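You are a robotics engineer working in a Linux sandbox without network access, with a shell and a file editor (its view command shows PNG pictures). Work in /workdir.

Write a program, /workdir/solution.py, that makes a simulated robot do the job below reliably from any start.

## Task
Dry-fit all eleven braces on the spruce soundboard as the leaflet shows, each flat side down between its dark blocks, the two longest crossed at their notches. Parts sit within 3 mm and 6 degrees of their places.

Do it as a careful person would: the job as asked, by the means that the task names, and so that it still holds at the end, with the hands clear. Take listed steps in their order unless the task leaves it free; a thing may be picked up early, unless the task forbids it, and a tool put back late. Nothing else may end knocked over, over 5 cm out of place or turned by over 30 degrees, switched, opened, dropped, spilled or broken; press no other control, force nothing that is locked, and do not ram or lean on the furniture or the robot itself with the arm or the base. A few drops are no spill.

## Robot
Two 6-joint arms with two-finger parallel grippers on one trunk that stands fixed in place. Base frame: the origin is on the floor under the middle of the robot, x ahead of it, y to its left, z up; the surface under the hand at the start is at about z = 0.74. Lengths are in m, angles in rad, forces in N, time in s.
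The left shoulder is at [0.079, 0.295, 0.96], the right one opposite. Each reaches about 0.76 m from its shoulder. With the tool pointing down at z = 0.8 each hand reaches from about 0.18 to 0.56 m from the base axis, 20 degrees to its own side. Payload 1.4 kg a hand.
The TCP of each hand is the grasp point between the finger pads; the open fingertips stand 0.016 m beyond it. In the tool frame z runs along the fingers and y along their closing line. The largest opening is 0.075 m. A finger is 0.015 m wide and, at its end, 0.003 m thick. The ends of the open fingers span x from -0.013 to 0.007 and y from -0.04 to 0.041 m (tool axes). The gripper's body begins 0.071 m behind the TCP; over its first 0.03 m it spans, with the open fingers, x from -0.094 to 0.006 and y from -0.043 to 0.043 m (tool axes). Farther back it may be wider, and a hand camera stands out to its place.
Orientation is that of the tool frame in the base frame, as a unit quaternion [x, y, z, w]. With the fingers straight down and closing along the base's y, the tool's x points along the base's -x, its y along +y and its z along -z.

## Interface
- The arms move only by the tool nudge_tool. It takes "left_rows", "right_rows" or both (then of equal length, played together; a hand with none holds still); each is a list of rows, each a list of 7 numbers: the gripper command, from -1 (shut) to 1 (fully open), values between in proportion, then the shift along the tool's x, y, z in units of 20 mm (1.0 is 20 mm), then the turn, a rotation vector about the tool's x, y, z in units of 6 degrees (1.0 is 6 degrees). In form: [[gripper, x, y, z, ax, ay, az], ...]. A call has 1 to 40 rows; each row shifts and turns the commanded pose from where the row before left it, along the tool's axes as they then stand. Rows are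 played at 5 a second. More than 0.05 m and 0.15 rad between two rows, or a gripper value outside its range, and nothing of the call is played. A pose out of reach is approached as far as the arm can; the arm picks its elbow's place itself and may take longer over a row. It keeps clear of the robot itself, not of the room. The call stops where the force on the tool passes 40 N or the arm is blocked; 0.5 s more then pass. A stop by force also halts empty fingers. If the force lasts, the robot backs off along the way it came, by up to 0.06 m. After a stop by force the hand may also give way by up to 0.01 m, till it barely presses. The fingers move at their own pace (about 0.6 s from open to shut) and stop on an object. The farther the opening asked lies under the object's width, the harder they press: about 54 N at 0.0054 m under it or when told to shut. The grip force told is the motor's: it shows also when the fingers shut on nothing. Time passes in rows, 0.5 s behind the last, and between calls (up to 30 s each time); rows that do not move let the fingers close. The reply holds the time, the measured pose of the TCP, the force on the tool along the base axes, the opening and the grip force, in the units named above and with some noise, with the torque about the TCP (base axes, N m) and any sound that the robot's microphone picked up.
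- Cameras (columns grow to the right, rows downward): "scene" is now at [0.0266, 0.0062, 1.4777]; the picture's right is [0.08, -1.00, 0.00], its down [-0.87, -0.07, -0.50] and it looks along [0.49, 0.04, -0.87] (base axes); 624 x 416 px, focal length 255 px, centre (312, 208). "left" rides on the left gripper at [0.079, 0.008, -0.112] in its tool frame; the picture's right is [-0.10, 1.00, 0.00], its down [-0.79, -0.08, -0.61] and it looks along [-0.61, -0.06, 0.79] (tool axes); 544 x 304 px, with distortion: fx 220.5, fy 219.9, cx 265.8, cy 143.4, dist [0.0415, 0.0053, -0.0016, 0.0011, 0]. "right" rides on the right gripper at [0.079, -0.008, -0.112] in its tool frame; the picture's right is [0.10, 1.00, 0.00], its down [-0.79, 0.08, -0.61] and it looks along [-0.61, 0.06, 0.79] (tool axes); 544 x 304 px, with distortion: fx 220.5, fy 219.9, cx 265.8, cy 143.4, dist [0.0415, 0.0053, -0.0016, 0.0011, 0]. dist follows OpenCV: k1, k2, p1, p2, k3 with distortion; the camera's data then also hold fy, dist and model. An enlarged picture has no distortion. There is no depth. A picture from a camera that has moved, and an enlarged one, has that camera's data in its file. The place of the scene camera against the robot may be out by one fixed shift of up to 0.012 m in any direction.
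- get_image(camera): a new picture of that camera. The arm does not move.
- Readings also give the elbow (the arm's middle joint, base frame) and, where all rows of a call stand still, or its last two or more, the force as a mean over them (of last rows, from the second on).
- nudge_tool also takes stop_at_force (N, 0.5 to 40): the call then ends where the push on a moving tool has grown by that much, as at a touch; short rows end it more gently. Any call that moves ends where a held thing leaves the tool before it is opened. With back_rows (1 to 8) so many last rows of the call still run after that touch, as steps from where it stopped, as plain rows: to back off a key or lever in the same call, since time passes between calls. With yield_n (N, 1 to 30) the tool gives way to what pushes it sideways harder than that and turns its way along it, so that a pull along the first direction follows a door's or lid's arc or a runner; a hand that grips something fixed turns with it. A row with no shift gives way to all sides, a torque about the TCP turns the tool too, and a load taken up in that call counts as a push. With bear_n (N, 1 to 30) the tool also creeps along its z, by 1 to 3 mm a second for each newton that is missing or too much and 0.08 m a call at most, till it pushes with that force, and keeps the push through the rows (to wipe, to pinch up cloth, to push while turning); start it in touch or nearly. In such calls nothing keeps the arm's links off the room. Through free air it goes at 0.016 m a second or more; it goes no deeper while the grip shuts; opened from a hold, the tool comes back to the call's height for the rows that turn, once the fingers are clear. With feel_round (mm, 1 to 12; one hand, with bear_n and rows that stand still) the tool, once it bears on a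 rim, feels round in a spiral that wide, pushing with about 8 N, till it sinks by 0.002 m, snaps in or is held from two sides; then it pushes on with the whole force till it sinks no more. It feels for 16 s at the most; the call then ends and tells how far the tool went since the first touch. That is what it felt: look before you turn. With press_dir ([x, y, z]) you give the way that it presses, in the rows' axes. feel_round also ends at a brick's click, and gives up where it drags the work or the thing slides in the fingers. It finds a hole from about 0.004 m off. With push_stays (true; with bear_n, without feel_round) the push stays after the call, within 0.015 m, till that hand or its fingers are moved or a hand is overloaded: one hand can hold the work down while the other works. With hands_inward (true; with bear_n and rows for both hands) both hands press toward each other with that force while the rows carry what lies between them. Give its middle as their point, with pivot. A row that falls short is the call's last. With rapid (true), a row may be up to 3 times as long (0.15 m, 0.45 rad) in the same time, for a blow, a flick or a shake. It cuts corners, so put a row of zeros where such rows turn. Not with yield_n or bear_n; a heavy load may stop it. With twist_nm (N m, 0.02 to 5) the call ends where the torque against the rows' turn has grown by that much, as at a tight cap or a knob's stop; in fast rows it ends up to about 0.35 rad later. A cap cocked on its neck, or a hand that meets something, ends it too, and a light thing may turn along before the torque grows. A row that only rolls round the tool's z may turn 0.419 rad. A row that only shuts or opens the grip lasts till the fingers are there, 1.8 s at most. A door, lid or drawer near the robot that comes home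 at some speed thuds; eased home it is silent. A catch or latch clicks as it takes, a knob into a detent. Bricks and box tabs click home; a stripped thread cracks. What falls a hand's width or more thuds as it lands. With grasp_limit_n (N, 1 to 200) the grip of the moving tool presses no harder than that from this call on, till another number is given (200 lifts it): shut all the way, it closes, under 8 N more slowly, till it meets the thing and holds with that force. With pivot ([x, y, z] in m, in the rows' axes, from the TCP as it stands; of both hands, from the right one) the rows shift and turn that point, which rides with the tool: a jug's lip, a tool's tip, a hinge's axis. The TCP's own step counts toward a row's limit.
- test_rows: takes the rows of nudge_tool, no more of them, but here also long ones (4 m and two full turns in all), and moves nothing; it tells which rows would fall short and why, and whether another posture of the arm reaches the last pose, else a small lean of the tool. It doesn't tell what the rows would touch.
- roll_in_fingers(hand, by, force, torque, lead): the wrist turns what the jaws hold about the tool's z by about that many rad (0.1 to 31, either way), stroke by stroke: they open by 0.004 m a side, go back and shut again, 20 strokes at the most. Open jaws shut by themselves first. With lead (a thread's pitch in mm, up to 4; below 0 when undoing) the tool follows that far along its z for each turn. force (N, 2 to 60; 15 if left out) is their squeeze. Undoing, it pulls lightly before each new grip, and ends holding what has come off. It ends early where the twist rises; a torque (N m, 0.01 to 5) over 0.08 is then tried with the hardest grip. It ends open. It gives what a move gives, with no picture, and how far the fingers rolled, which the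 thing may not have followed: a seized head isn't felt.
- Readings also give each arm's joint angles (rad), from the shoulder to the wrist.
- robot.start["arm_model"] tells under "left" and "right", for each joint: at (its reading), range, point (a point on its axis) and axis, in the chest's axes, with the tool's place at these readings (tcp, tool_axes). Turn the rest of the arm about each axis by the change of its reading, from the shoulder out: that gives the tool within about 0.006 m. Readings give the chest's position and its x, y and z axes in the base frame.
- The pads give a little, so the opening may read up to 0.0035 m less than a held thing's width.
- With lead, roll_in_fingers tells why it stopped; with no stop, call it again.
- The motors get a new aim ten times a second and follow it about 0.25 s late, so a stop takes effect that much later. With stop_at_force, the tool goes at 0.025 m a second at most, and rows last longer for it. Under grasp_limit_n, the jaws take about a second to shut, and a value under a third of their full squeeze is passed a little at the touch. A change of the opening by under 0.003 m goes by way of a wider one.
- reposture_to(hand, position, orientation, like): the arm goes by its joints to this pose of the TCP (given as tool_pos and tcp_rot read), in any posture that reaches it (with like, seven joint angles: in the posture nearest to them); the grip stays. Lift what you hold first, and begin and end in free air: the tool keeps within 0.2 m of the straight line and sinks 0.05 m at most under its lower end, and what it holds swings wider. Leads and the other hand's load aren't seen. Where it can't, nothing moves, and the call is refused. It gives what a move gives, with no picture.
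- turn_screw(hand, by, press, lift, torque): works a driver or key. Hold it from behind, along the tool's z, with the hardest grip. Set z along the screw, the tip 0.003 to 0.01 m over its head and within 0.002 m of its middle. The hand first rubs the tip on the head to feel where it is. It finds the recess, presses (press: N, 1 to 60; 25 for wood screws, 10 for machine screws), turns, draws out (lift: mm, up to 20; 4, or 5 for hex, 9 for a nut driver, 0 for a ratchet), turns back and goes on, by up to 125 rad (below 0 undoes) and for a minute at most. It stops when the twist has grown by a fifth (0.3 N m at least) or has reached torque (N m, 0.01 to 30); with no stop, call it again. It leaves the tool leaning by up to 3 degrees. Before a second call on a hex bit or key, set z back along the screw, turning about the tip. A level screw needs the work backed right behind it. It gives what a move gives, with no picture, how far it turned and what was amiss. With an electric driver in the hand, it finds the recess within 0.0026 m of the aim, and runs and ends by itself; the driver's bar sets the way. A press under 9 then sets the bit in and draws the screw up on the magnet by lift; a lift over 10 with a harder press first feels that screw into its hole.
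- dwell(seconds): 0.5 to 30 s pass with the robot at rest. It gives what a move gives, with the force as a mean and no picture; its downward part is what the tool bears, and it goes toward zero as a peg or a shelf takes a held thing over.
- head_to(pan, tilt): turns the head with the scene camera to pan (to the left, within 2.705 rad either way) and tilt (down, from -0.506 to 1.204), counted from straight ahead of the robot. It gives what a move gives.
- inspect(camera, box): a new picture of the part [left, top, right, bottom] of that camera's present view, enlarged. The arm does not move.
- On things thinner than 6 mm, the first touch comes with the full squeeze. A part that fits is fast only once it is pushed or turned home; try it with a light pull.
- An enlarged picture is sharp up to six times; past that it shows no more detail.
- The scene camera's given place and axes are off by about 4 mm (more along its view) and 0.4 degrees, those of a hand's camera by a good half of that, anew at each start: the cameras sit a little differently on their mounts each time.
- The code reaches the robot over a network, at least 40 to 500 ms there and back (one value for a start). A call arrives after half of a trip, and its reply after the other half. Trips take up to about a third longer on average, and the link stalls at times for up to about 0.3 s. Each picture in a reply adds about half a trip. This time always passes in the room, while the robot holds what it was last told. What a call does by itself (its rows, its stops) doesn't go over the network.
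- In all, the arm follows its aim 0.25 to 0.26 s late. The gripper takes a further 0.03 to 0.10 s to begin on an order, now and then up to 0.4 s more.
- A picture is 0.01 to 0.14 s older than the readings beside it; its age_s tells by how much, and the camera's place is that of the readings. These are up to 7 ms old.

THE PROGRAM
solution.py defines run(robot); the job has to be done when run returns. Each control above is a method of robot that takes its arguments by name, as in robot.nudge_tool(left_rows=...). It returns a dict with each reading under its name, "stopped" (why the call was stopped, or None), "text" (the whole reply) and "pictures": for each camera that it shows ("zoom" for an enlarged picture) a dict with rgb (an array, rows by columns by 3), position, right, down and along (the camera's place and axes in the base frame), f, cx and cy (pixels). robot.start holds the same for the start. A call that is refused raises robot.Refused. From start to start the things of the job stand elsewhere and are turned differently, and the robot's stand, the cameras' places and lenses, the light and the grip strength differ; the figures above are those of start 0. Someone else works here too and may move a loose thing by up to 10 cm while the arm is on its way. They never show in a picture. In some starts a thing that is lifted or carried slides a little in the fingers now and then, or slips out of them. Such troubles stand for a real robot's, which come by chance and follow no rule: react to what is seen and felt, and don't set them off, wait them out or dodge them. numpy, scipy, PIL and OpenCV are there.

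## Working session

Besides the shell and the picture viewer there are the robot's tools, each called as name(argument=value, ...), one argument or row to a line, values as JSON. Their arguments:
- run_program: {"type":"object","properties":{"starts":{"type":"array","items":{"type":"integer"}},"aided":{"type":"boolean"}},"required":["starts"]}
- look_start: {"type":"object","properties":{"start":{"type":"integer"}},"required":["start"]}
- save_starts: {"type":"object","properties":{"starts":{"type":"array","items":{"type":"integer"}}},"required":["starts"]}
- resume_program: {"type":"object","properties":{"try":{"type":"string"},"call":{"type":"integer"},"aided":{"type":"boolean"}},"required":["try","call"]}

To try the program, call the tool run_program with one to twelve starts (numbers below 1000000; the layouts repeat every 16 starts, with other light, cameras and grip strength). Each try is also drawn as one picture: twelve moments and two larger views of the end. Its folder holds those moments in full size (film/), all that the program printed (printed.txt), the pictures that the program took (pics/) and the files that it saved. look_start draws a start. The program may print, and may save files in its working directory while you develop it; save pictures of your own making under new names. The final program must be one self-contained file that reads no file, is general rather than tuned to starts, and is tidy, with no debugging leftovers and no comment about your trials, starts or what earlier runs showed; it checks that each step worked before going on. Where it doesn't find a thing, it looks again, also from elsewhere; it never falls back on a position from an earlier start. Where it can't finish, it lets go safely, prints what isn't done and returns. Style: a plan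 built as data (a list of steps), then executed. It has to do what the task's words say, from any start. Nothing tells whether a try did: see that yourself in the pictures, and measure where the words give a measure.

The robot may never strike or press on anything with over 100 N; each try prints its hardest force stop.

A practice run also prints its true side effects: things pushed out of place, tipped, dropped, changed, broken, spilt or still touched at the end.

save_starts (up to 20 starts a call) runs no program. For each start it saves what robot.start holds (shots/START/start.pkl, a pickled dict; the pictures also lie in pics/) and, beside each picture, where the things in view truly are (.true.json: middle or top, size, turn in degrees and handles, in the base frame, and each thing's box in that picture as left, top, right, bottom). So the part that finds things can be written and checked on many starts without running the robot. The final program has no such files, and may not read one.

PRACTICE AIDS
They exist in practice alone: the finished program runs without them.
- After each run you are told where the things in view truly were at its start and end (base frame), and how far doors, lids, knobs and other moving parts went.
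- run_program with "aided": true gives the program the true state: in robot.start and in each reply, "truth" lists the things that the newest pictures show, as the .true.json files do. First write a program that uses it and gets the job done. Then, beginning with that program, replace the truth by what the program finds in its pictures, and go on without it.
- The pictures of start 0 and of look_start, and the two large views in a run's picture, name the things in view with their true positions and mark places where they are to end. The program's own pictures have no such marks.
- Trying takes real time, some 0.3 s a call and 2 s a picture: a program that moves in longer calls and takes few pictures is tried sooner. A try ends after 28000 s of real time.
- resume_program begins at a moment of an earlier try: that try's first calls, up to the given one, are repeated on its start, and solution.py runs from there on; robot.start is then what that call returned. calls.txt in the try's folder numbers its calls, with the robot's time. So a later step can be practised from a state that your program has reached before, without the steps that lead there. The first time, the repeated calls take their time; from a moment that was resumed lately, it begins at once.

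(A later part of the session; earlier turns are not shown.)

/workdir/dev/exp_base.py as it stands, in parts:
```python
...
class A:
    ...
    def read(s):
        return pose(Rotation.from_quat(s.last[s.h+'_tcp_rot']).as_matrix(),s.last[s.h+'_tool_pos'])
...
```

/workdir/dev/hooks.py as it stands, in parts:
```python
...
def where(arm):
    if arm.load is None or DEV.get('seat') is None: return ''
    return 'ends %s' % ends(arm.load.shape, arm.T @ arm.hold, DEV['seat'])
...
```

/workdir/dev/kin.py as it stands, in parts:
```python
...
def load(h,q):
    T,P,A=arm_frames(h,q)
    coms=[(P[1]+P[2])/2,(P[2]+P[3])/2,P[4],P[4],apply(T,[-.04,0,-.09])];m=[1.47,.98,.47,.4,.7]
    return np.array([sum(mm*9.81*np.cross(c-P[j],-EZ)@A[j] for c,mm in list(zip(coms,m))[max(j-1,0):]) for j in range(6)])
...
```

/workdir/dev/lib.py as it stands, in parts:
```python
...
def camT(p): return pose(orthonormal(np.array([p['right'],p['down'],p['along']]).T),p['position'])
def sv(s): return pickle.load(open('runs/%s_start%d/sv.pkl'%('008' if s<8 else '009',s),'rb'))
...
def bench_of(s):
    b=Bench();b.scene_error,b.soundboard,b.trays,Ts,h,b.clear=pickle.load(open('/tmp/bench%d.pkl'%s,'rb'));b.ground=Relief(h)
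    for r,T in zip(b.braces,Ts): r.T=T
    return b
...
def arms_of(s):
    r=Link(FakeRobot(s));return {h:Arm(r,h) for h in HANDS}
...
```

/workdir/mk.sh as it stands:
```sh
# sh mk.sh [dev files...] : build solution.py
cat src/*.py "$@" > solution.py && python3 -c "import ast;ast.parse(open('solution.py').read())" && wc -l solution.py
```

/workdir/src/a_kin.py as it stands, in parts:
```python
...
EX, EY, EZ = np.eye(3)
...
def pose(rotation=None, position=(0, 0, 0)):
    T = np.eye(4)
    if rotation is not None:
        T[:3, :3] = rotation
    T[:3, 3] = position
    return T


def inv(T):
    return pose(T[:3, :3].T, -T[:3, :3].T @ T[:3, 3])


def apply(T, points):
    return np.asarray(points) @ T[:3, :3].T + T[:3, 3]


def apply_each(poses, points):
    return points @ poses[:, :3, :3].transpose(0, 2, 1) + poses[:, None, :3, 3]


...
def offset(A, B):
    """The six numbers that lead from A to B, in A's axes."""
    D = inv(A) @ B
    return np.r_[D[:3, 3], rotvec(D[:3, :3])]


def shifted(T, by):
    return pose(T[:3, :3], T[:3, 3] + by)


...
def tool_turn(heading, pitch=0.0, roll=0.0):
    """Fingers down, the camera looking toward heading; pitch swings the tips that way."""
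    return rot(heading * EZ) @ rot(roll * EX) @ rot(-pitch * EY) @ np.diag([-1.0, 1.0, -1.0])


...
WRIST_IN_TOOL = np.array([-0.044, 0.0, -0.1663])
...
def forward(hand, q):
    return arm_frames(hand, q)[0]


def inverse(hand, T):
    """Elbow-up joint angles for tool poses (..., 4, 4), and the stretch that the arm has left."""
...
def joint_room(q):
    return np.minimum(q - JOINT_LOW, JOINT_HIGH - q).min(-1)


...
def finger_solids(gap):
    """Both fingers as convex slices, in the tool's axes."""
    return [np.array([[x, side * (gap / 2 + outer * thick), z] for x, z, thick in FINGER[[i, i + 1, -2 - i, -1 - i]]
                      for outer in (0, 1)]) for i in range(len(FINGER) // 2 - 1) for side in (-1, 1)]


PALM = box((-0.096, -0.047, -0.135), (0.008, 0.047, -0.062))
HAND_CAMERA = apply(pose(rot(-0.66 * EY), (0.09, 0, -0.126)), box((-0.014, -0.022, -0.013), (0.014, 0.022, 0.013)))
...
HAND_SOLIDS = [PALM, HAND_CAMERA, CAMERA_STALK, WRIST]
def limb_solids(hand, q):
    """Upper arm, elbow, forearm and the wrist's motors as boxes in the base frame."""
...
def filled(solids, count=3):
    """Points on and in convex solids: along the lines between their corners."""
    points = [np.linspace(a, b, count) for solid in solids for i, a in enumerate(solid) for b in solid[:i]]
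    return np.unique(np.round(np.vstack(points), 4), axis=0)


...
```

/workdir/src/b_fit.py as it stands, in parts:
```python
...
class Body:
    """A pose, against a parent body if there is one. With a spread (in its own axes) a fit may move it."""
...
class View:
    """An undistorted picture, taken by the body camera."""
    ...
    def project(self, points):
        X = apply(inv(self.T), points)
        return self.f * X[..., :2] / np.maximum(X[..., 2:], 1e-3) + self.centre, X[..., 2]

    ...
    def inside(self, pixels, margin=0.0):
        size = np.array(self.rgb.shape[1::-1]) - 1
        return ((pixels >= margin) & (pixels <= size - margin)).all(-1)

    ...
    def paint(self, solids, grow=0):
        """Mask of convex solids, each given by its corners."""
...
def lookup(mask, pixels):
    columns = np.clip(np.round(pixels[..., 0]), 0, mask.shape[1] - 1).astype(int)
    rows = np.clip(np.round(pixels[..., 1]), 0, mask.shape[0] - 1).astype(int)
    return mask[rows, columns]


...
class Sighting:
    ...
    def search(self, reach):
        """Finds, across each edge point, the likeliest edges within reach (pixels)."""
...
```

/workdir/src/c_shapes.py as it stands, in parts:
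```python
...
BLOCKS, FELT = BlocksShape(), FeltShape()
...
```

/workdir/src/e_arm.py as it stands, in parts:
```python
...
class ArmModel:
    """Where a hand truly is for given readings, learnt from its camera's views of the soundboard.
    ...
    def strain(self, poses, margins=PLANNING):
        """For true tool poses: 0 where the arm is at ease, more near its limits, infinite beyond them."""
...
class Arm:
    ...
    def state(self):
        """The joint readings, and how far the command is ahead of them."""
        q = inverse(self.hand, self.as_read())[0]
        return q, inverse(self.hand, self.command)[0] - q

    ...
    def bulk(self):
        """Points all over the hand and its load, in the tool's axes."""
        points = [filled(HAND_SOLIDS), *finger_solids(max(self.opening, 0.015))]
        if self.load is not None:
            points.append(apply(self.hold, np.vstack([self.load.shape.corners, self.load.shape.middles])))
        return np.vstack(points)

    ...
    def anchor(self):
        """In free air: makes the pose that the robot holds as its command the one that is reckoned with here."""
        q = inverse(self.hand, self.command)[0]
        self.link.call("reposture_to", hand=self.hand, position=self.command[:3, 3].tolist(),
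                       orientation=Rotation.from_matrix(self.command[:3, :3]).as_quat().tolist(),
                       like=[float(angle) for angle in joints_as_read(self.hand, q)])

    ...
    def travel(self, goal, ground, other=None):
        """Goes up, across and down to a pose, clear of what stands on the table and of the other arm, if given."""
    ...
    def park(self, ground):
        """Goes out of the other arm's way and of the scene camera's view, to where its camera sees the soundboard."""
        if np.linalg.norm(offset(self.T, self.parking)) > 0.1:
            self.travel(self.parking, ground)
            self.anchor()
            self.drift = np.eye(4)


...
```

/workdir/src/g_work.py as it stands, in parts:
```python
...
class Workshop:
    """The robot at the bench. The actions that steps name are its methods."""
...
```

View /tmp/a1.png

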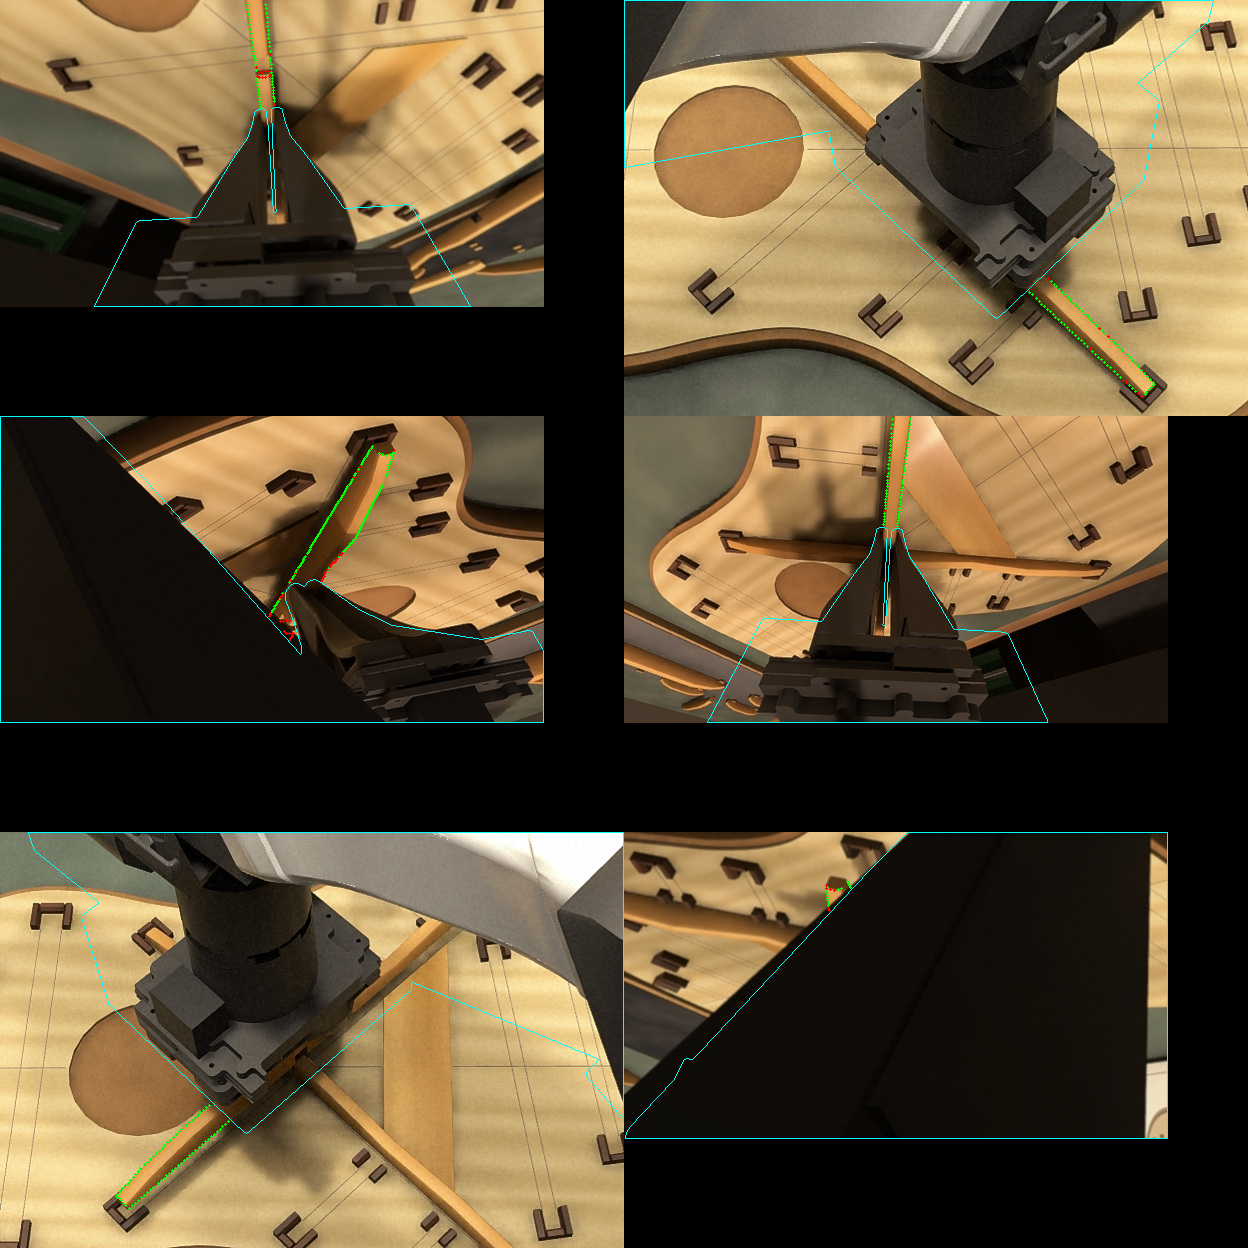

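View /tmp/a2.png

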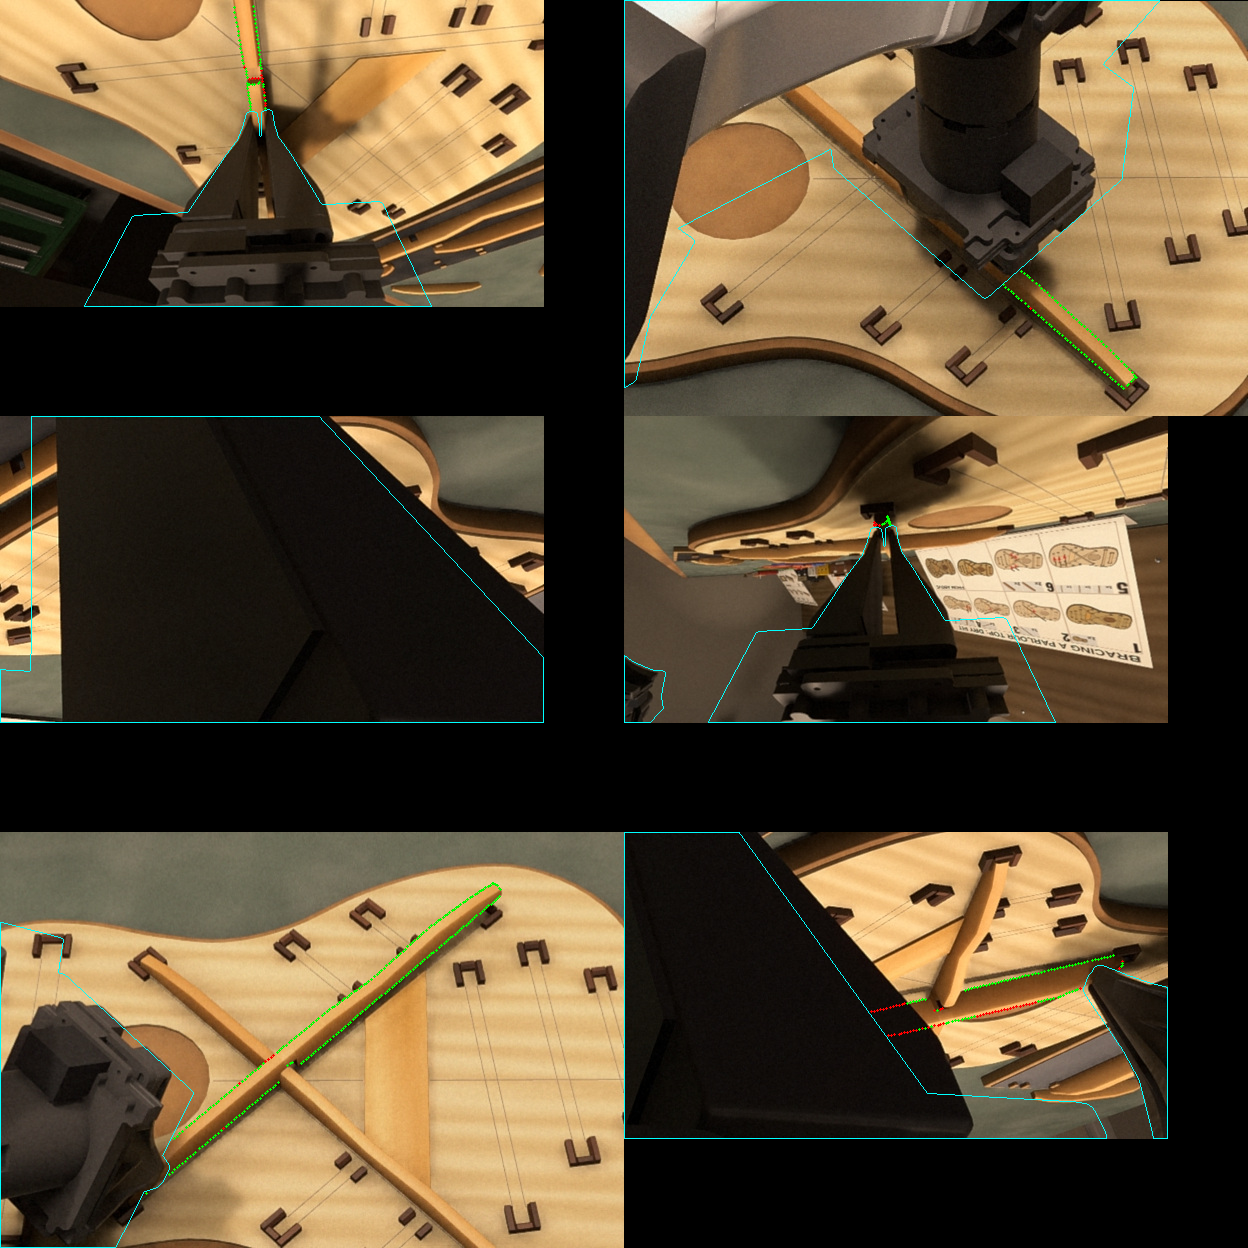

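```bash
cd /workdir && cat > dev/t11.py <<'E'
exec(open('dev/lib.py').read())
arms=arms_of(0);a=arms['left']
B=[bench_of(s) for s in range(16)]
print(np.array([b.soundboard[:2,3] for b in B]).T)
P=np.vstack([apply(b.soundboard,BLOCKS.middles[::4])*[1,m,1]+z*EZ for b in B for m in(1,-1) for z in (0,.07)])
ends=np.vstack([apply(r.T,r.shape.ends) for b in B for r in b.braces]);print(ends.min(0),ends.max(0));ends[:,1]=abs(ends[:,1]);print(ends[ends[:,1]>.52].T)
m=sv(0)['mosaic'];v=View(m,Body(camT(m)))
G=np.array([(x,y,.75) for x in np.arange(.2,.8,.02) for y in np.arange(0,.7,.02)]);gp=v.project(G)[0]
res=[]
for x,y,z,h,p,r in itertools.product((.14,.17,.2),(.55,.62),(.93,.98),(-.7,-.5,-.3,-.1,.1),(.2,.4,.6,.8,1.),(-.15,0,.15,.3)):
    T=pose(tool_turn(h,p,r),(x,y,z));st=a.model.strain(T)
    if st>.3: continue
    X=apply(inv(T@a.model.mount),P);px=226.7*X[:,:2]/X[:,2:]+(272,147)
    hv=View(dict(rgb=np.zeros((307,544,3)),f=226.7,cx=272,cy=147),Body(T@a.model.mount))
    bad=[((lookup(hv.paint([apply(T,s) for s in finger_solids(g)+[PALM]],7),px)>0)|~hv.inside(px,5)).mean() for g in(.01,.03,.075)]
    if min(bad)>.01: continue
    q=inverse('left',T)[0]
    hid=lookup(v.paint([apply(T,s) for s in HAND_SOLIDS+finger_solids(.075)]+limb_solids('left',q),3),gp).sum()
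    res.append((hid+100*max(bad)+10*st,hid,np.array(bad),(x,y,z,h,p,r),q,(T@a.model.mount)[:3,3],apply(T,a.bulk())[:,2].min()))
for r in sorted(res,key=lambda r:r[0])[:12]: print(*r[1:])
T=a.parking;print(lookup(v.paint([apply(T,s) for s in HAND_SOLIDS+finger_solids(.075)]+limb_solids('left',inverse('left',T)[0]),3),gp).sum())
E
python3 dev/t11.py; grep -n "parking =" /tmp/src_old/e_arm.py
```

```text
[[ 0.41  0.45  0.46  0.56  0.46  0.51  0.46  0.5   0.51  0.41  0.47  0.51  0.5   0.46  0.46  0.41]
 [ 0.04  0.05 -0.05  0.05 -0.01  0.1   0.1   0.05 -0.   -0.05  0.05 -0.09 -0.05 -0.    0.1   0.01]]
[ 0.24 -0.69  0.74] [ 0.79  0.61  0.76]
[[ 0.37  0.33  0.77  0.38  0.45  0.3   0.5   0.39  0.59  0.54  0.61  0.43  0.53  0.41  0.45  0.5   0.42  0.47  0.57]
 [ 0.57  0.6   0.53  0.53  0.61  0.55  0.52  0.57  0.58  0.54  0.54  0.57  0.59  0.57  0.69  0.59  0.53  0.57  0.61]
 [ 0.74  0.74  0.74  0.74  0.74  0.74  0.74  0.74  0.74  0.75  0.74  0.74  0.74  0.74  0.74  0.74  0.74  0.74  0.74]]
2 [ 0.    0.    0.03] (0.17, 0.55, 0.93, -0.3, 0.8, -0.15) [ 1.46  0.23  1.86  1.38 -0.75 -1.83] [ 0.04  0.6   0.95] 0.909682722453893
0 [ 0.01  0.01  0.06] (0.2, 0.62, 0.93, -0.3, 0.6, -0.15) [ 1.32  0.45  1.5   1.38 -0.59 -1.63] [ 0.08  0.67  0.98] 0.9085071911224775
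3 [ 0.01  0.01  0.05] (0.17, 0.55, 0.93, -0.3, 0.8, 0) [ 1.48  0.12  1.98  1.25 -0.78 -1.87] [ 0.04  0.6   0.95] 0.9155729667875167
3 [ 0.    0.01  0.11] (0.2, 0.55, 0.93, -0.3, 0.6, -0.15) [ 1.26  0.19  1.85  1.25 -0.6  -1.56] [ 0.08  0.6   0.98] 0.9085071911224775
0 [ 0.    0.01  0.13] (0.17, 0.55, 0.98, -0.3, 0.6, 0) [ 1.37  0.02  1.82  1.36 -0.6  -1.69] [ 0.05  0.6   1.03] 0.9643840856019248
2 [ 0.    0.02  0.17] (0.17, 0.55, 0.93, -0.3, 0.6, -0.15) [ 1.36  0.18  1.86  1.31 -0.58 -1.68] [ 0.05  0.6   0.98] 0.9085071911224775
0 [ 0.    0.02  0.2 ] (0.14, 0.62, 0.93, -0.3, 0.6, 0) [ 1.5   0.31  1.68  1.3  -0.58 -1.84] [ 0.02  0.67  0.98] 0.9143840856019249
0 [ 0.01  0.04  0.23] (0.14, 0.55, 0.93, -0.3, 0.6, -0.15) [ 1.46  0.18  1.87  1.37 -0.56 -1.79] [ 0.02  0.6   0.98] 0.9085071911224775
3 [ 0.01  0.03  0.22] (0.17, 0.55, 0.93, -0.3, 0.6, 0) [ 1.37  0.05  2.    1.17 -0.6  -1.69] [ 0.05  0.6   0.98] 0.9143840856019249
2 [ 0.01  0.03  0.24] (0.2, 0.62, 0.93, -0.3, 0.4, -0.15) [ 1.23  0.44  1.48  1.35 -0.41 -1.53] [ 0.09  0.67  1.  ] 0.9079063913501376
1 [ 0.01  0.02  0.26] (0.14, 0.55, 0.98, -0.3, 0.6, 0.15) [ 1.5  -0.1   1.95  1.31 -0.62 -1.85] [ 0.02  0.59  1.03] 0.9585071911224774
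0 [ 0.01  0.05  0.3 ] (0.14, 0.55, 0.93, -0.3, 0.6, 0) [ 1.48  0.05  1.99  1.24 -0.59 -1.82] [ 0.02  0.6   0.98] 0.9143840856019249
2
113:        self.parking = pose(tool_turn(SIDE[hand] * 1.4), (0.1, SIDE[hand] * 0.58, 0.9))
```

View /workdir/runs/015_start0/film.png

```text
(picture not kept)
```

```bash
cd /workdir && grep TEXT runs/015_start*/log.txt | cut -c1-420; grep -E "^(1183|1184|1185|1199|1200)\b" runs/015_start0/calls.txt | cut -c1-300; cat dev/x1.py | head -50; cat runs/014_start7/printed.txt | head -40 | cut -c1-200
```

```text
runs/015_start0/log.txt:1184 2461 TEXT nudge_tool left hand out of reach, approached as far as the arm can: row 2 (row 2: the arm would meet the robot's body; short by 0.009 m and 0.0 rad)
runs/015_start0/log.txt:1200 2486 TEXT nudge_tool right hand out of reach, approached as far as the arm can: row 31 (row 31: the arm would meet the robot's body; short by 0.007 m and 0.017 rad)
1183 2459.3 s inspect
1184 2461.2 s nudge_tool
1185 2462.2 s nudge_tool
1199 2478.9 s inspect
1200 2486.3 s nudge_tool
import pickle,time
np.set_printoptions(precision=1,suppress=True,linewidth=170,sign=' ')
def tour(arm,bench,count=12):
    random=np.random.default_rng(0);poses=[];blocks=apply(bench.soundboard,BLOCKS.middles);bulk=arm.bulk();g=bench.ground.widened(.02)
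    for _ in range(4000):
        at=apply(bench.soundboard,random.uniform([-.2,-.25,0],[.15,.25,0]));out=at-arm.model.shoulder[:3,3]
        T=pose(tool_turn(math.atan2(out[1],out[0])+random.uniform(-1.8,1.8),random.uniform(-.3,.7),random.uniform(-.3,.3)),at)
        T=shifted(T,(random.uniform(.81,.86)-apply(T,bulk)[:,2].min())*EZ)
        X=apply(inv(T@arm.model.mount),blocks);seen=(np.abs(X[:,0])<1.1*X[:,2])&(np.abs(X[:,1])<.6*X[:,2])&(X[:,2]<.35)
        P=apply(T,bulk)
        if arm.model.strain(T)<.2 and seen.sum()>=24 and (P[:,2]>g.at(P)+.02).all(): poses.append(T)
    poses=poses[:200];Js=[arm.model.camera(inverse(arm.hand,T)[0],np.zeros(6))[1]/ArmModel.SCATTER[:,None] for T in poses];C=arm.model.covariance;out=[]
    for _ in range(count):
        i=int(np.argmax([np.linalg.slogdet(np.eye(6)+J@C@J.T)[1] for J in Js]));J=Js.pop(i);out.append(poses.pop(i));C=np.linalg.inv(np.linalg.inv(C)+J.T@J)
    return sorted(out,key=lambda T:inverse(arm.hand,T)[0][5])
def run(robot):
    rd=dict(robot.start);arms={h:Arm(robot,h,rd) for h in HANDS};bench=Bench();eyes=Eyes(robot,arms,bench);flat=Relief(np.full(Relief.GRID.shape,TABLE_Z,'f4'))
    for a in arms.values(): a.anchor();a.travel(a.parking,flat)
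    eyes.turn_head(0,1.);bench.update(eyes.scene());out={}
    for h,a in arms.items():
        log=[]
        for i,T in enumerate(tour(a,bench)):
            a.travel(shifted(T,.02*(i<3)*EZ),bench.ground)
            if i%2: a.settle(a.aim)
            q,lead=a.state();d=a.model.doubt(q,lead);cam=Body(a.T@a.model.mount,[.03]*3+[.15]*3);v=eyes.hand(a,cam);S=Sighting(v,BLOCKS,Body(bench.soundboard))
            hunt([S],cam,1.3*d+[.001]*3*2);fit([S],[5,3,2,2]);log.append('%d/%.2f'%(len(S.miss),S.share()))
            if S.share()>.7: a.model.learn(q,lead,cam.T,cam.covariance)
        print(h,*log)
        print(np.std([offset(a.model.camera(q,l)[0],s) for q,l,s,w in a.model.samples],0)*1e3)
        res=[];rng=np.random.default_rng(1)
        for k in range(10):
            while 1:
                at=apply(bench.soundboard,rng.uniform([-.15,-.2,.05],[.1,.2,.05]));T=pose(tool_turn(rng.uniform(-2.5,2.5),rng.choice([0,.3,.6])),at);P=apply(T,a.bulk())
                if a.model.strain(T)<.9 and a.model.strain(shifted(T,.02*EZ))<1 and (P[:,2]>bench.ground.at(P)+.02).all(): break
            H=shifted(T,.009*EZ);a.travel(H,bench.ground);row=[]
            for what,G in(('settle',H),('settle',H),('creep',T)):
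                getattr(a,what)(G);cam=Body(a.T@a.model.mount,[.002]*3+[.005]*3);v=eyes.hand(a,cam);S=Sighting(v,BLOCKS,Body(bench.soundboard));fit([S],[5,3,2,2])
                row.append((G,a.T,cam.T@inv(a.model.mount),a.state(),S.hits().sum(),a.sense('mean force') if h+'_mean force' in rd else None))
            res.append(row)
        out[h]=(a.model.numbers,a.model.covariance,a.model.samples,res,a.model.told_mount)
        a.travel(a.parking,bench.ground)
    pickle.dump(out,open('x1.pkl','wb'));print(rd['time'])
    robot.head_to(pan=0,tilt=-.4)
time: 463.3
left_tool_pos: [0.1125, 0.5807, 0.9024]
left_tcp_rot: [-0.645, 0.764, -0.011, 0.007]
left_ft_force: [1.0, -0.4, 0.1]
left_ft_torque: [-0.01, 0.03, -0.02]
left_finger_gap: 0.0746
left_grasp_force: 0.1
left_joint angles: [-1.401, 0.264, 0.0, 1.838, 1.044, 1.546, 0.002]
left_elbow: [0.075, 0.3878, 1.215]
right_tool_pos: [0.5214, -0.1376, 0.8097]
right_tcp_rot: [-0.586, 0.79, 0.129, 0.127]
right_ft_force: [-3.2, -0.9, 0.0]
right_ft_torque: [-0.02, 0.03, 0.01]
right_finger_gap: 0.0
right_grasp_force: 25.7
right_joint angles: [0.298, 0.93, 0.0, 1.138, 0.915, 1.243, -0.953]
right_elbow: [0.281, -0.2319, 1.118]
right joints allow a turn about the tool's z of: [3.142, -1.047]
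chest position: [0.0, 0.0, 0.9601]
chest axes: [[1.0, 0.0, 0.0], [0.0, 1.0, 0.0], [0.0, 0.0, 1.0]]
head pan, tilt: [-0.002, 1.0]
stopped in row 23 (right hand): the held thing left the tool; the commanded pose is now the measured one
```

```bash
cd /workdir && cat > dev/x3.py <<'E'

import pickle
def run(robot):
    w = Workshop(robot); D = []; rng = np.random.default_rng(int(abs(robot.start['left_tool_pos'][1]) * 1e4))
    for a in w.arms.values(): a.anchor(); a.park(w.bench.ground)
    arm = w.arms['left']; arm.travel(pose(tool_turn(-0.5), (0.38, 0.15, 0.86)), w.bench.ground); arm.anchor()
    while len(D) < 250:
        T = pose(tool_turn(*rng.uniform((-3.1, -0.5, -0.3), (3.1, 0.85, 0.3))), rng.uniform((0.16, -0.15, 0.76), (0.38, 0.45, 0.88)))
        q, st = inverse('left', T)
        V = shifted(T, (0.08, 0.03 * (T[1, 3] < 0.1), 0)); qv, sv = inverse('left', V)
        if joint_room(q) < 0.03 or st < 0.003 or joint_room(qv) < .03 or sv < .003: continue
        if apply(T, arm.bulk())[:, 0].min() > 0.21: continue
        ps = [arm.command] + [forward('left', arm.state()[0] * (1 - p) + p * qv) for p in (.33, .66, 1)] + [T]
        rows = [[1.0, *(offset(a, b) / arm.ROW_UNITS).tolist()] for a, b in zip(ps, ps[1:])]
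        D.append((T, robot.test_rows(left_rows=rows)['text']))
    pickle.dump(D, open('x3.pkl', 'wb'))
E
sh mk.sh dev/x3.py
```

```text
2228 solution.py
```

run_program(
  starts=[3,4],
  aided=true,
)

```text
start 3: the program ran to its end; ended at 36 s after 258 calls; force stops 0; side effects: none; picture: runs/017_start3/film.png
truly, at the start (base frame, m): long cross brace middle [0.546, 0.32, 0.758], turned 1.0 degrees; thick shoulder bar middle [0.664, 0.508, 0.748], turned -168.0 degrees; short finger brace middle [0.453, 0.358, 0.756], turned -118.0 degrees; short tone bar middle [0.406, 0.569, 0.746], turned -135.0 degrees; long finger brace middle [0.534, 0.416, 0.756], turned 1.0 degrees; long finger brace middle [0.432, 0.414, 0.756], turned 1.0 degrees; short cross brace middle [0.55, -0.239, 0.758], turned 0.0 degrees; long tone bar middle [0.55, -0.192, 0.747], turned 0.0 degrees; short finger brace middle [0.445, -0.287, 0.756], turned 0.0 degrees; medium tone bar middle [0.601, -0.432, 0.747], turned 42.0 degrees; flat neck graft middle [0.45, -0.428, 0.744], turned 80.0 degrees; grey brace board middle [0.545, 0.368, 0.747], turned -89.0 degrees; black brace board middle [0.55, -0.287, 0.747], turned -90.0 degrees
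truly, at the end (base frame, m): long cross brace middle [0.546, 0.32, 0.758], turned 1.0 degrees; thick shoulder bar middle [0.664, 0.508, 0.748], turned -168.0 degrees; short finger brace middle [0.453, 0.358, 0.756], turned -118.0 degrees; short tone bar middle [0.406, 0.569, 0.746], turned -135.0 degrees; long finger brace middle [0.534, 0.416, 0.756], turned 1.0 degrees; long finger brace middle [0.432, 0.414, 0.756], turned 1.0 degrees; short cross brace middle [0.55, -0.239, 0.758], turned 0.0 degrees; long tone bar middle [0.55, -0.192, 0.747], turned 0.0 degrees; short finger brace middle [0.445, -0.287, 0.756], turned 0.0 degrees; medium tone bar middle [0.601, -0.432, 0.747], turned 42.0 degrees; flat neck graft middle [0.45, -0.428, 0.744], turned 80.0 degrees; spruce soundboard middle [0.555, 0.05, 0.752], turned -90.0 degrees; grey brace board middle [0.545, 0.368, 0.747], turned -89.0 degrees

start 4: the program ran to its end; ended at 64 s after 258 calls; force stops 0; side effects: none; picture: runs/017_start4/film.png
truly, at the start (base frame, m): long cross brace middle [0.44, 0.281, 0.758], turned -4.0 degrees; thick shoulder bar middle [0.495, 0.325, 0.758], turned -4.0 degrees; short finger brace middle [0.342, 0.321, 0.756], turned 163.0 degrees; short tone bar middle [0.281, 0.428, 0.746], turned 68.0 degrees; long finger brace middle [0.437, 0.378, 0.756], turned -4.0 degrees; long finger brace middle [0.34, 0.399, 0.756], turned 97.0 degrees; short cross brace middle [0.45, -0.289, 0.758], turned 0.0 degrees; long tone bar middle [0.512, -0.337, 0.757], turned 0.0 degrees; short finger brace middle [0.383, -0.327, 0.756], turned -150.0 degrees; medium tone bar middle [0.585, -0.432, 0.755], turned -73.0 degrees; flat neck graft middle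 [0.354, -0.446, 0.744], turned -177.0 degrees; spruce soundboard middle [0.455, 0.0, 0.752], turned -90.0 degrees; grey brace board middle [0.443, 0.329, 0.747], turned -94.0 degrees; black brace board middle [0.45, -0.337, 0.747], turned -90.0 degrees
truly, at the end (base frame, m): long cross brace middle [0.44, 0.281, 0.758], turned -4.0 degrees; thick shoulder bar middle [0.495, 0.325, 0.758], turned -4.0 degrees; short finger brace middle [0.342, 0.321, 0.756], turned 163.0 degrees; short tone bar middle [0.281, 0.428, 0.746], turned 68.0 degrees; long finger brace middle [0.437, 0.378, 0.756], turned -4.0 degrees; long finger brace middle [0.34, 0.399, 0.756], turned 97.0 degrees; short cross brace middle [0.45, -0.289, 0.758], turned 0.0 degrees; long tone bar middle [0.512, -0.337, 0.757], turned 0.0 degrees; short finger brace middle [0.383, -0.327, 0.756], turned -150.0 degrees; medium tone bar middle [0.585, -0.432, 0.755], turned -73.0 degrees; flat neck graft middle [0.354, -0.446, 0.744], turned -177.0 degrees; spruce soundboard middle [0.455, 0.0, 0.752], turned -90.0 degrees; grey brace board middle [0.443, 0.329, 0.747], turned -94.0 degrees; black brace board middle [0.45, -0.337, 0.747], turned -90.0 degrees
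```

```bash
cd /workdir && rm -rf runs/*/pics; cat > dev/t12.py <<'E'
exec(open('dev/lib.py').read())
import re
D=pickle.load(open('runs/017_start3/x3.pkl','rb'))+pickle.load(open('runs/017_start4/x3.pkl','rb'));a=arms_of(0)['left']
print(collections.Counter(re.sub(r'[-\d.]+','#',t)[:170] for T,t in D).most_common(5))
for T,t in D:
    bad='body' in t; q=inverse('left',T)[0]; ok=a.model.strain(a.model.base@T,ArmModel.WORKING)<np.inf
    m=re.search(r'short by ([\d.]+)',t)
    if bad and (ok or float(m[1])<.008): print(ok,m[1],'q',q,'cam',apply(T,HAND_CAMERA).mean(0),'wr',apply(T,WRIST_IN_TOOL),'palm',apply(T,PALM)[apply(T,PALM)[:,0].argmin()])
print(sum('body' in t for T,t in D),sum(a.model.strain(a.model.base@T,ArmModel.WORKING)==np.inf and 'body' not in t for T,t in D))
E
python3 dev/t12.py | tr -s ' '
```

```text
[('every row is in reach', 299), ("left hand would fall short: row # (row #: the arm would meet the robot's body; short by # m and # rad; no clear posture reaches the last pose from here; it does with the ", 90), ("left hand would fall short: row # (row #: the arm would meet the robot's body; short by # m and # rad; no clear posture reaches the last pose from here)", 89), ("left hand would fall short: row #, # (row #: the arm would meet the robot's body; short by # m and # rad; no clear posture reaches the last pose from here)", 18), ("left hand would fall short: row #, # (row #: the arm would meet the robot's body; short by # m and # rad; no clear posture reaches the last pose from here; it does with t", 4)]
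True 0.076 q [-1.09 0.15 2.51 0.31 -0.08 -1.01] cam [ 0.24 0.19 0.9 ] wr [ 0.17 0.09 0.96] palm [ 0.1 0.06 0.93]
True 0.012 q [-1.12 0.44 2.32 -0.4 0.04 0.17] cam [ 0.16 0.05 0.82] wr [ 0.2 0. 0.94] palm [ 0.15 -0.02 0.89]
True 0.079 q [-1.1 0.29 2.39 0.1 -0.45 -1.33] cam [ 0.28 0.09 0.85] wr [ 0.19 0.05 0.95] palm [ 0.09 0.01 0.88]
True 0.027 q [-0.87 0.19 2.49 0.41 -0.03 2.02] cam [ 0.16 -0.01 0.92] wr [ 0.21 0.12 0.95] palm [ 0.15 0.09 0.92]
False 0.005 q [ 1.29 0.07 2.65 0.72 -0.41 0.42] cam [ 0.14 0.33 0.97] wr [ 0.11 0.46 0.95] palm [ 0.07 0.49 0.89]
True 0.031 q [-1.06 0.44 2.32 0.02 0.37 0.29] cam [ 0.14 0.11 0.83] wr [ 0.21 0.03 0.92] palm [ 0.16 0.02 0.86]
True 0.012 q [-1.09 0.63 1.9 0.78 0.05 -0.5 ] cam [ 0.23 0.13 0.92] wr [ 0.22 -0.01 0.94] palm [ 0.17 -0.05 0.83]
True 0.009 q [-1.03 0.4 1.98 0.63 -0.61 -1.6 ] cam [ 0.32 0.04 0.88] wr [ 0.24 0.01 0.99] palm [ 0.13 -0.01 0.93]
False 0.004 q [-1.36 0.39 1.77 0.85 0.41 1.11] cam [ 0.04 -0.03 0.95] wr [ 0.14 -0.06 1.05] palm [ 0.1 -0.1 0.99]
True 0.025 q [ 0.12 -0.08 2.62 0.77 0.12 -0.45] cam [ 0.1 0.37 0.97] wr [ 0.23 0.32 0.98] palm [ 0.15 0.3 0.89]
True 0.011 q [-0.48 0.21 2.32 1.01 0.09 0.09] cam [ 0.14 0.25 1. ] wr [ 0.27 0.19 0.98] palm [ 0.17 0.19 0.9 ]
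True 0.009 q [-0.7 0.07 2.53 0.55 0.07 -0.6 ] cam [ 0.19 0.29 0.94] wr [ 0.22 0.16 0.97] palm [ 0.17 0.2 0.94]
False 0.004 q [-0.56 -0.06 2.73 0.32 0.27 -1.76] cam [ 0.31 0.31 0.96] wr [ 0.21 0.2 0.96] palm [ 0.15 0.2 0.91]
True 0.015 q [ 0.78 0.01 2.56 0.52 -0.05 0.2 ] cam [ 0.14 0.34 0.93] wr [ 0.21 0.45 0.98] palm [ 0.14 0.43 0.94]
True 0.037 q [ 1.12 0.04 2.63 0.62 -0.69 -1.81] cam [ 0.08 0.51 0.84] wr [ 0.14 0.47 0.96] palm [ 0.1 0.44 0.9 ]
True 0.007 q [-0.28 0.14 2.59 0.54 -0.84 -1.4 ] cam [ 0.23 0.31 0.83] wr [ 0.25 0.24 0.95] palm [ 0.17 0.22 0.85]
False 0.004 q [-1.2 0.22 2.17 0.87 0.19 -1.14] cam [ 0.26 0.14 1. ] wr [ 0.16 0.04 1.01] palm [ 0.1 0.04 0.97]
True 0.025 q [-0.66 -0.1 2.55 0.6 -0.47 -0.89] cam [ 0.2 0.28 0.91] wr [ 0.22 0.18 1. ] palm [ 0.15 0.18 0.89]
True 0.016 q [-1. 0.07 2.46 0.85 0.26 -1.14] cam [ 0.25 0.24 0.99] wr [ 0.17 0.12 0.98] palm [ 0.11 0.12 0.94]
True 0.006 q [-0.86 0.11 2.63 0.47 0.87 1.95] cam [ 0.18 0.09 0.82] wr [ 0.19 0.15 0.95] palm [ 0.15 0.16 0.88]
True 0.013 q [-0.71 0.41 2.58 0.38 0.48 -1.52] cam [ 0.31 0.27 0.92] wr [ 0.22 0.17 0.9 ] palm [ 0.15 0.18 0.86]
True 0.017 q [-1.09 0.22 2.11 0.52 -0.4 -1.14] cam [ 0.28 0.09 0.92] wr [ 0.21 0.02 1.02] palm [ 0.11 -0.03 0.95]
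True 0.015 q [ 0.82 0.28 2.15 1.18 -0.11 0.21] cam [ 0.17 0.37 1.03] wr [ 0.24 0.49 1. ] palm [ 0.15 0.44 0.93]
True 0.068 q [ 1.04 0.16 2.58 0.7 -0.27 0.37] cam [ 0.14 0.33 0.96] wr [ 0.16 0.46 0.95] palm [ 0.11 0.41 0.93]
True 0.081 q [ 0.87 0.08 2.61 0.83 -0.09 1.06] cam [ 0.22 0.3 0.96] wr [ 0.17 0.43 0.96] palm [ 0.09 0.43 0.86]
True 0.007 q [-0.52 -0.2 2.55 0.86 -0.06 -1.07] cam [ 0.21 0.35 0.97] wr [ 0.21 0.21 1.01] palm [ 0.16 0.16 0.92]
True 0.015 q [-1.11 0.57 1.84 0.64 -0.03 -1.35] cam [ 0.33 0.04 0.92] wr [ 0.23 -0.04 0.97] palm [ 0.16 -0.04 0.93]
True 0.025 q [-1.12 0.85 1.37 1.08 -0.23 0.11] cam [ 0.17 0.02 0.95] wr [ 0.25 -0.1 0.96] palm [ 0.16 -0.07 0.88]
True 0.046 q [ 1.06 0.07 2.56 0.55 -0.3 0.16] cam [ 0.12 0.35 0.94] wr [ 0.16 0.48 0.97] palm [ 0.11 0.44 0.93]
True 0.036 q [ 0.97 -0.1 2.62 0.64 -0.4 1.09] cam [ 0.23 0.33 0.99] wr [ 0.16 0.45 0.98] palm [ 0.11 0.47 0.93]
True 0.031 q [-0.22 0.4 2.39 0.89 -0.03 0.66] cam [ 0.15 0.19 0.95] wr [ 0.28 0.25 0.93] palm [ 0.17 0.28 0.88]
True 0.005 q [-0.87 0.35 2.24 0.16 0.2 0.84] cam [ 0.16 0.05 0.87] wr [ 0.26 0.06 0.96] palm [ 0.23 0. 0.92]
True 0.026 q [-0.66 -0.25 2.62 0.79 0.13 0.97] cam [ 0.07 0.16 0.96] wr [ 0.19 0.2 1.01] palm [ 0.13 0.23 0.98]
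True 0.009 q [-0.7 -0.02 2.54 0.63 0.18 1.59] cam [ 0.14 0.07 0.92] wr [ 0.22 0.17 0.99] palm [ 0.15 0.16 0.95]
True 0.029 q [-1.06 -0.02 2.63 0.13 0.09 -0.55] cam [ 0.19 0.22 0.9 ] wr [ 0.17 0.11 0.98] palm [ 0.13 0.05 0.95]
True 0.019 q [ 1.28 0.24 2.6 0.41 -0.86 -1.35] cam [ 0.05 0.47 0.81] wr [ 0.12 0.5 0.93] palm [ 0.1 0.44 0.88]
True 0.061 q [ 1.09 0.29 2.54 0.45 -0.15 0.48] cam [ 0.16 0.35 0.91] wr [ 0.16 0.49 0.92] palm [ 0.12 0.54 0.88]
True 0.016 q [-0.52 0.16 2.62 0.47 0.14 -1.71] cam [ 0.31 0.31 0.91] wr [ 0.23 0.2 0.94] palm [ 0.16 0.21 0.84]
True 0.011 q [-0.8 -0.07 2.54 0.47 -0.08 -0.42] cam [ 0.17 0.26 0.93] wr [ 0.21 0.15 1. ] palm [ 0.15 0.17 0.95]
True 0.006 q [ 0.86 -0.53 2.64 0.58 -0.01 0.36] cam [ 0.14 0.32 0.96] wr [ 0.16 0.42 1.05] palm [ 0.12 0.4 0.99]
True 0.007 q [-0.87 0.03 2.57 -0.21 0.4 0.44] cam [ 0.16 0.12 0.86] wr [ 0.22 0.1 0.99] palm [ 0.2 0.06 0.93]
True 0.016 q [-1. -0.05 2.35 0.61 -0.14 -0.46] cam [ 0.18 0.21 0.96] wr [ 0.19 0.09 1.03] palm [ 0.14 0.13 0.99]
True 0.012 q [-1.1 0.7 1.88 -0.01 0.09 0.47] cam [ 0.16 -0.02 0.82] wr [ 0.25 -0.07 0.92] palm [ 0.19 -0.09 0.88]
True 0.021 q [-0.97 -0.41 2.58 0.63 0.25 0.29] cam [ 0.08 0.23 0.95] wr [ 0.16 0.16 1.04] palm [ 0.11 0.14 0.99]
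False 0.005 q [-1.34 0.91 1.12 1.33 0.13 -1.26] cam [ 0.28 -0.07 0.98] wr [ 0.16 -0.15 0.99] palm [ 0.1 -0.12 0.96]
True 0.016 q [ 0.14 -0.32 2.62 1.04 -0.7 -1.73] cam [ 0.19 0.39 0.9 ] wr [ 0.2 0.32 1.02] palm [ 0.15 0.29 0.91]
True 0.052 q [-1.07 0.14 2.27 0.73 -0.38 -1.26] cam [ 0.26 0.15 0.92] wr [ 0.19 0.07 1.01] palm [ 0.09 0.05 0.93]
True 0.037 q [-1.1 -0.07 2.38 0.94 0.23 -0.04] cam [ 0.11 0.24 1.01] wr [ 0.16 0.11 1.03] palm [ 0.1 0.14 1. ]
True 0.009 q [-0.98 0.39 2.12 0.6 -0.46 -1.74] cam [ 0.33 0.07 0.88] wr [ 0.24 0.04 0.97] palm [ 0.14 0.03 0.89]
True 0.016 q [ 0.77 -0.01 2.6 0.59 -0.39 -1.8 ] cam [ 0.15 0.53 0.88] wr [ 0.2 0.44 0.97] palm [ 0.14 0.44 0.92]
True 0.027 q [-0.96 0.63 1.79 1.01 -0.3 0.61] cam [ 0.13 0.04 0.97] wr [ 0.27 0. 0.96] palm [ 0.17 -0.02 0.89]
True 0.012 q [-1.09 0.6 1.9 0.6 -0. 0.33] cam [ 0.13 0.07 0.9 ] wr [ 0.23 -0.02 0.94] palm [ 0.16 -0.02 0.91]
True 0.039 q [-1.09 -0. 2.54 0.36 0.21 -0.18] cam [ 0.14 0.22 0.92] wr [ 0.16 0.1 0.99] palm [ 0.12 0.13 0.93]
True 0.06 q [-0.92 0.34 2.43 0.56 0.7 1.42] cam [ 0.12 0.1 0.82] wr [ 0.21 0.11 0.93] palm [ 0.16 0.15 0.89]
True 0.009 q [-1.08 0.4 1.87 0.74 -0.35 -0.73] cam [ 0.25 0.1 0.94] wr [ 0.23 -0.02 1.02] palm [ 0.15 -0.08 0.94]
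True 0.013 q [ 1.02 -0.17 2.48 0.8 -0.26 -0.2 ] cam [ 0.08 0.37 0.98] wr [ 0.17 0.47 1.03] palm [ 0.1 0.46 0.98]
True 0.009 q [ 0.09 -0.11 2.53 0.92 0.16 -1.39] cam [ 0.2 0.45 0.99] wr [ 0.24 0.32 1.01] palm [ 0.16 0.37 0.92]
True 0.021 q [ 0.39 -0.37 2.57 0.77 0.11 -0.2 ] cam [ 0.09 0.35 0.98] wr [ 0.22 0.36 1.04] palm [ 0.16 0.41 1.01]
True 0.032 q [-1.05 0.98 1.28 1.13 -0.49 0.54] cam [ 0.16 -0.03 0.95] wr [ 0.28 -0.09 0.93] palm [ 0.17 -0.11 0.87]
True 0.013 q [-0.77 0.5 2.19 0.97 0.08 -0.52] cam [ 0.22 0.24 0.96] wr [ 0.25 0.11 0.93] palm [ 0.17 0.18 0.88]
True 0.023 q [-1.01 -0.22 2.6 0.71 -0.01 -1.64] cam [ 0.27 0.21 0.97] wr [ 0.15 0.15 1.01] palm [ 0.09 0.16 0.98]
True 0.004 q [ 1.28 0.25 2.57 0.56 -0.37 1.16] cam [ 0.23 0.41 0.95] wr [ 0.12 0.49 0.93] palm [ 0.06 0.47 0.88]
True 0.015 q [-0.79 0.19 2.53 0.02 -0.51 -0.36] cam [ 0.19 0.2 0.85] wr [ 0.24 0.12 0.95] palm [ 0.17 0.09 0.85]
True 0.034 q [-0.97 0.29 2.23 0.97 0.17 0.03] cam [ 0.13 0.2 0.99] wr [ 0.21 0.08 0.98] palm [ 0.13 0.14 0.89]
True 0.004 q [ 0.33 0.51 2.47 0.57 -0.23 0.16] cam [ 0.15 0.3 0.91] wr [ 0.27 0.37 0.89] palm [ 0.17 0.35 0.81]
True 0.034 q [-0.94 0.02 2.52 0.23 -0.4 -0.59] cam [ 0.2 0.2 0.89] wr [ 0.2 0.11 0.99] palm [ 0.14 0.01 0.93]
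True 0.078 q [ 1.27 0.01 2.64 0.53 -0.37 1.49] cam [ 0.25 0.43 0.97] wr [ 0.12 0.48 0.96] palm [ 0.06 0.45 0.91]
True 0.022 q [-0.74 -0.1 2.58 0.59 -0.02 -0.48] cam [ 0.16 0.29 0.94] wr [ 0.21 0.17 0.99] palm [ 0.14 0.2 0.96]
True 0.008 q [-1.04 0.58 1.78 1.11 0.56 1.64] cam [ 0.15 -0.03 0.87] wr [ 0.24 -0.01 0.98] palm [ 0.18 0.03 0.94]
True 0.023 q [-0.97 0.32 2.03 0.66 -0.84 -1.6 ] cam [ 0.31 0.05 0.88] wr [ 0.25 0.03 1.01] palm [ 0.13 0. 0.97]
True 0.005 q [-0.88 0.18 2.58 0.31 0.43 -1.43] cam [ 0.29 0.23 0.96] wr [ 0.2 0.13 0.94] palm [ 0.15 0.13 0.89]
True 0.024 q [-0.85 0.09 2.47 0.47 -0.36 -1.52] cam [ 0.3 0.19 0.89] wr [ 0.22 0.12 0.98] palm [ 0.13 0.09 0.89]
True 0.045 q [-0.22 -0.46 2.63 0.79 0.07 0.36] cam [ 0.09 0.25 0.97] wr [ 0.21 0.27 1.04] palm [ 0.16 0.31 0.99]
False 0.006 q [-1.44 0.54 1.86 0.36 0.52 0.46] cam [ 0.07 -0.01 0.87] wr [ 0.11 -0.09 0.98] palm [ 0.07 -0.09 0.91]
True 0.006 q [-0.66 0.16 2.53 0.02 0.33 0.43] cam [ 0.17 0.17 0.86] wr [ 0.26 0.14 0.96] palm [ 0.23 0.11 0.9 ]
True 0.047 q [-1.02 0.73 1.6 1.21 -0.33 0.06] cam [ 0.17 0.08 0.98] wr [ 0.26 -0.03 0.97] palm [ 0.15 -0.01 0.91]
True 0.019 q [-0.77 0.31 2.39 0.55 -0.14 1.83] cam [ 0.17 0.01 0.92] wr [ 0.24 0.12 0.94] palm [ 0.16 0.1 0.85]
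False 0.007 q [-1.03 0.29 2.77 -0.59 0.13 -0.32] cam [ 0.17 0.2 0.81] wr [ 0.18 0.11 0.92] palm [ 0.14 0.12 0.85]
True 0.022 q [-0.62 0.22 2.45 0.7 -0.48 -1.77] cam [ 0.31 0.24 0.85] wr [ 0.24 0.17 0.95] palm [ 0.14 0.14 0.9 ]
201 65
```

```bash
cd /workdir && cat > dev/t12.py <<'E'
exec(open('dev/lib.py').read())
from scipy.optimize import differential_evolution as de
D=pickle.load(open('runs/017_start3/x3.pkl','rb'))+pickle.load(open('runs/017_start4/x3.pkl','rb'))
bad=np.array(['body' in t for T,t in D]);Ts=np.array([T for T,t in D])
for name,pts in (('all',filled(HAND_SOLIDS)),('corners',np.vstack(HAND_SOLIDS)),):
  P=apply_each(Ts,pts)
  def d(p):
    X0,Y0,Z0,R,Zl,Rc,Zc=p
    dbox=np.linalg.norm(np.maximum(np.stack([P[...,0]-X0,abs(P[...,1])-Y0,P[...,2]-Z0],-1)+.03,0),axis=-1)-.03
    dsh=np.hypot(np.linalg.norm(P[...,:2]-(.06,.3),axis=-1),np.maximum(Zl-P[...,2],0))-R
    dc=np.hypot(np.linalg.norm(P[...,:2],axis=-1),np.maximum(P[...,2]-Zc,0))-Rc
    return np.array([dbox.min(1),dsh.min(1),dc.min(1)])
  r=de(lambda p:np.logaddexp(0,np.where(bad,1,-1)*d(p).min(0)/.004).sum(),[(.05,.25),(.05,.5),(.8,1.2),(.03,.2),(.7,1.1),(0,.25),(.7,1.2)],seed=0,maxiter=60,popsize=12)
  dd=d(r.x);m=dd.min(0);print(name,r.x*100,r.fun,(bad&(m>0)).sum(),(~bad&(m<0)).sum(),np.sort(m[bad])[-8:]*1e3,np.sort(m[~bad])[:8]*1e3,(dd<0).sum(1))
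E
python3 dev/t12.py | tr -s ' '
```

```text
all [ 16.66 44.31 88.62 7.98 102.2 11.19 96.92] 254.8128455245568 38 39 [ 18.24 18.99 23.28 32.08 32.16 34.59 34.88 40.01] [-87.42 -24.66 -22.39 -22.25 -21.45 -19.68 -19.48 -19.08] [ 176 19 44]
corners [ 16.31 44.76 89. 8. 102.14 11.16 97.74] 263.389618556052 40 42 [ 18.55 19.31 21.76 30.03 31.3 31.87 33.71 40.5 ] [-87.12 -28.4 -26.13 -21.96 -21.25 -21.06 -19.98 -19.38] [ 180 19 43]
```

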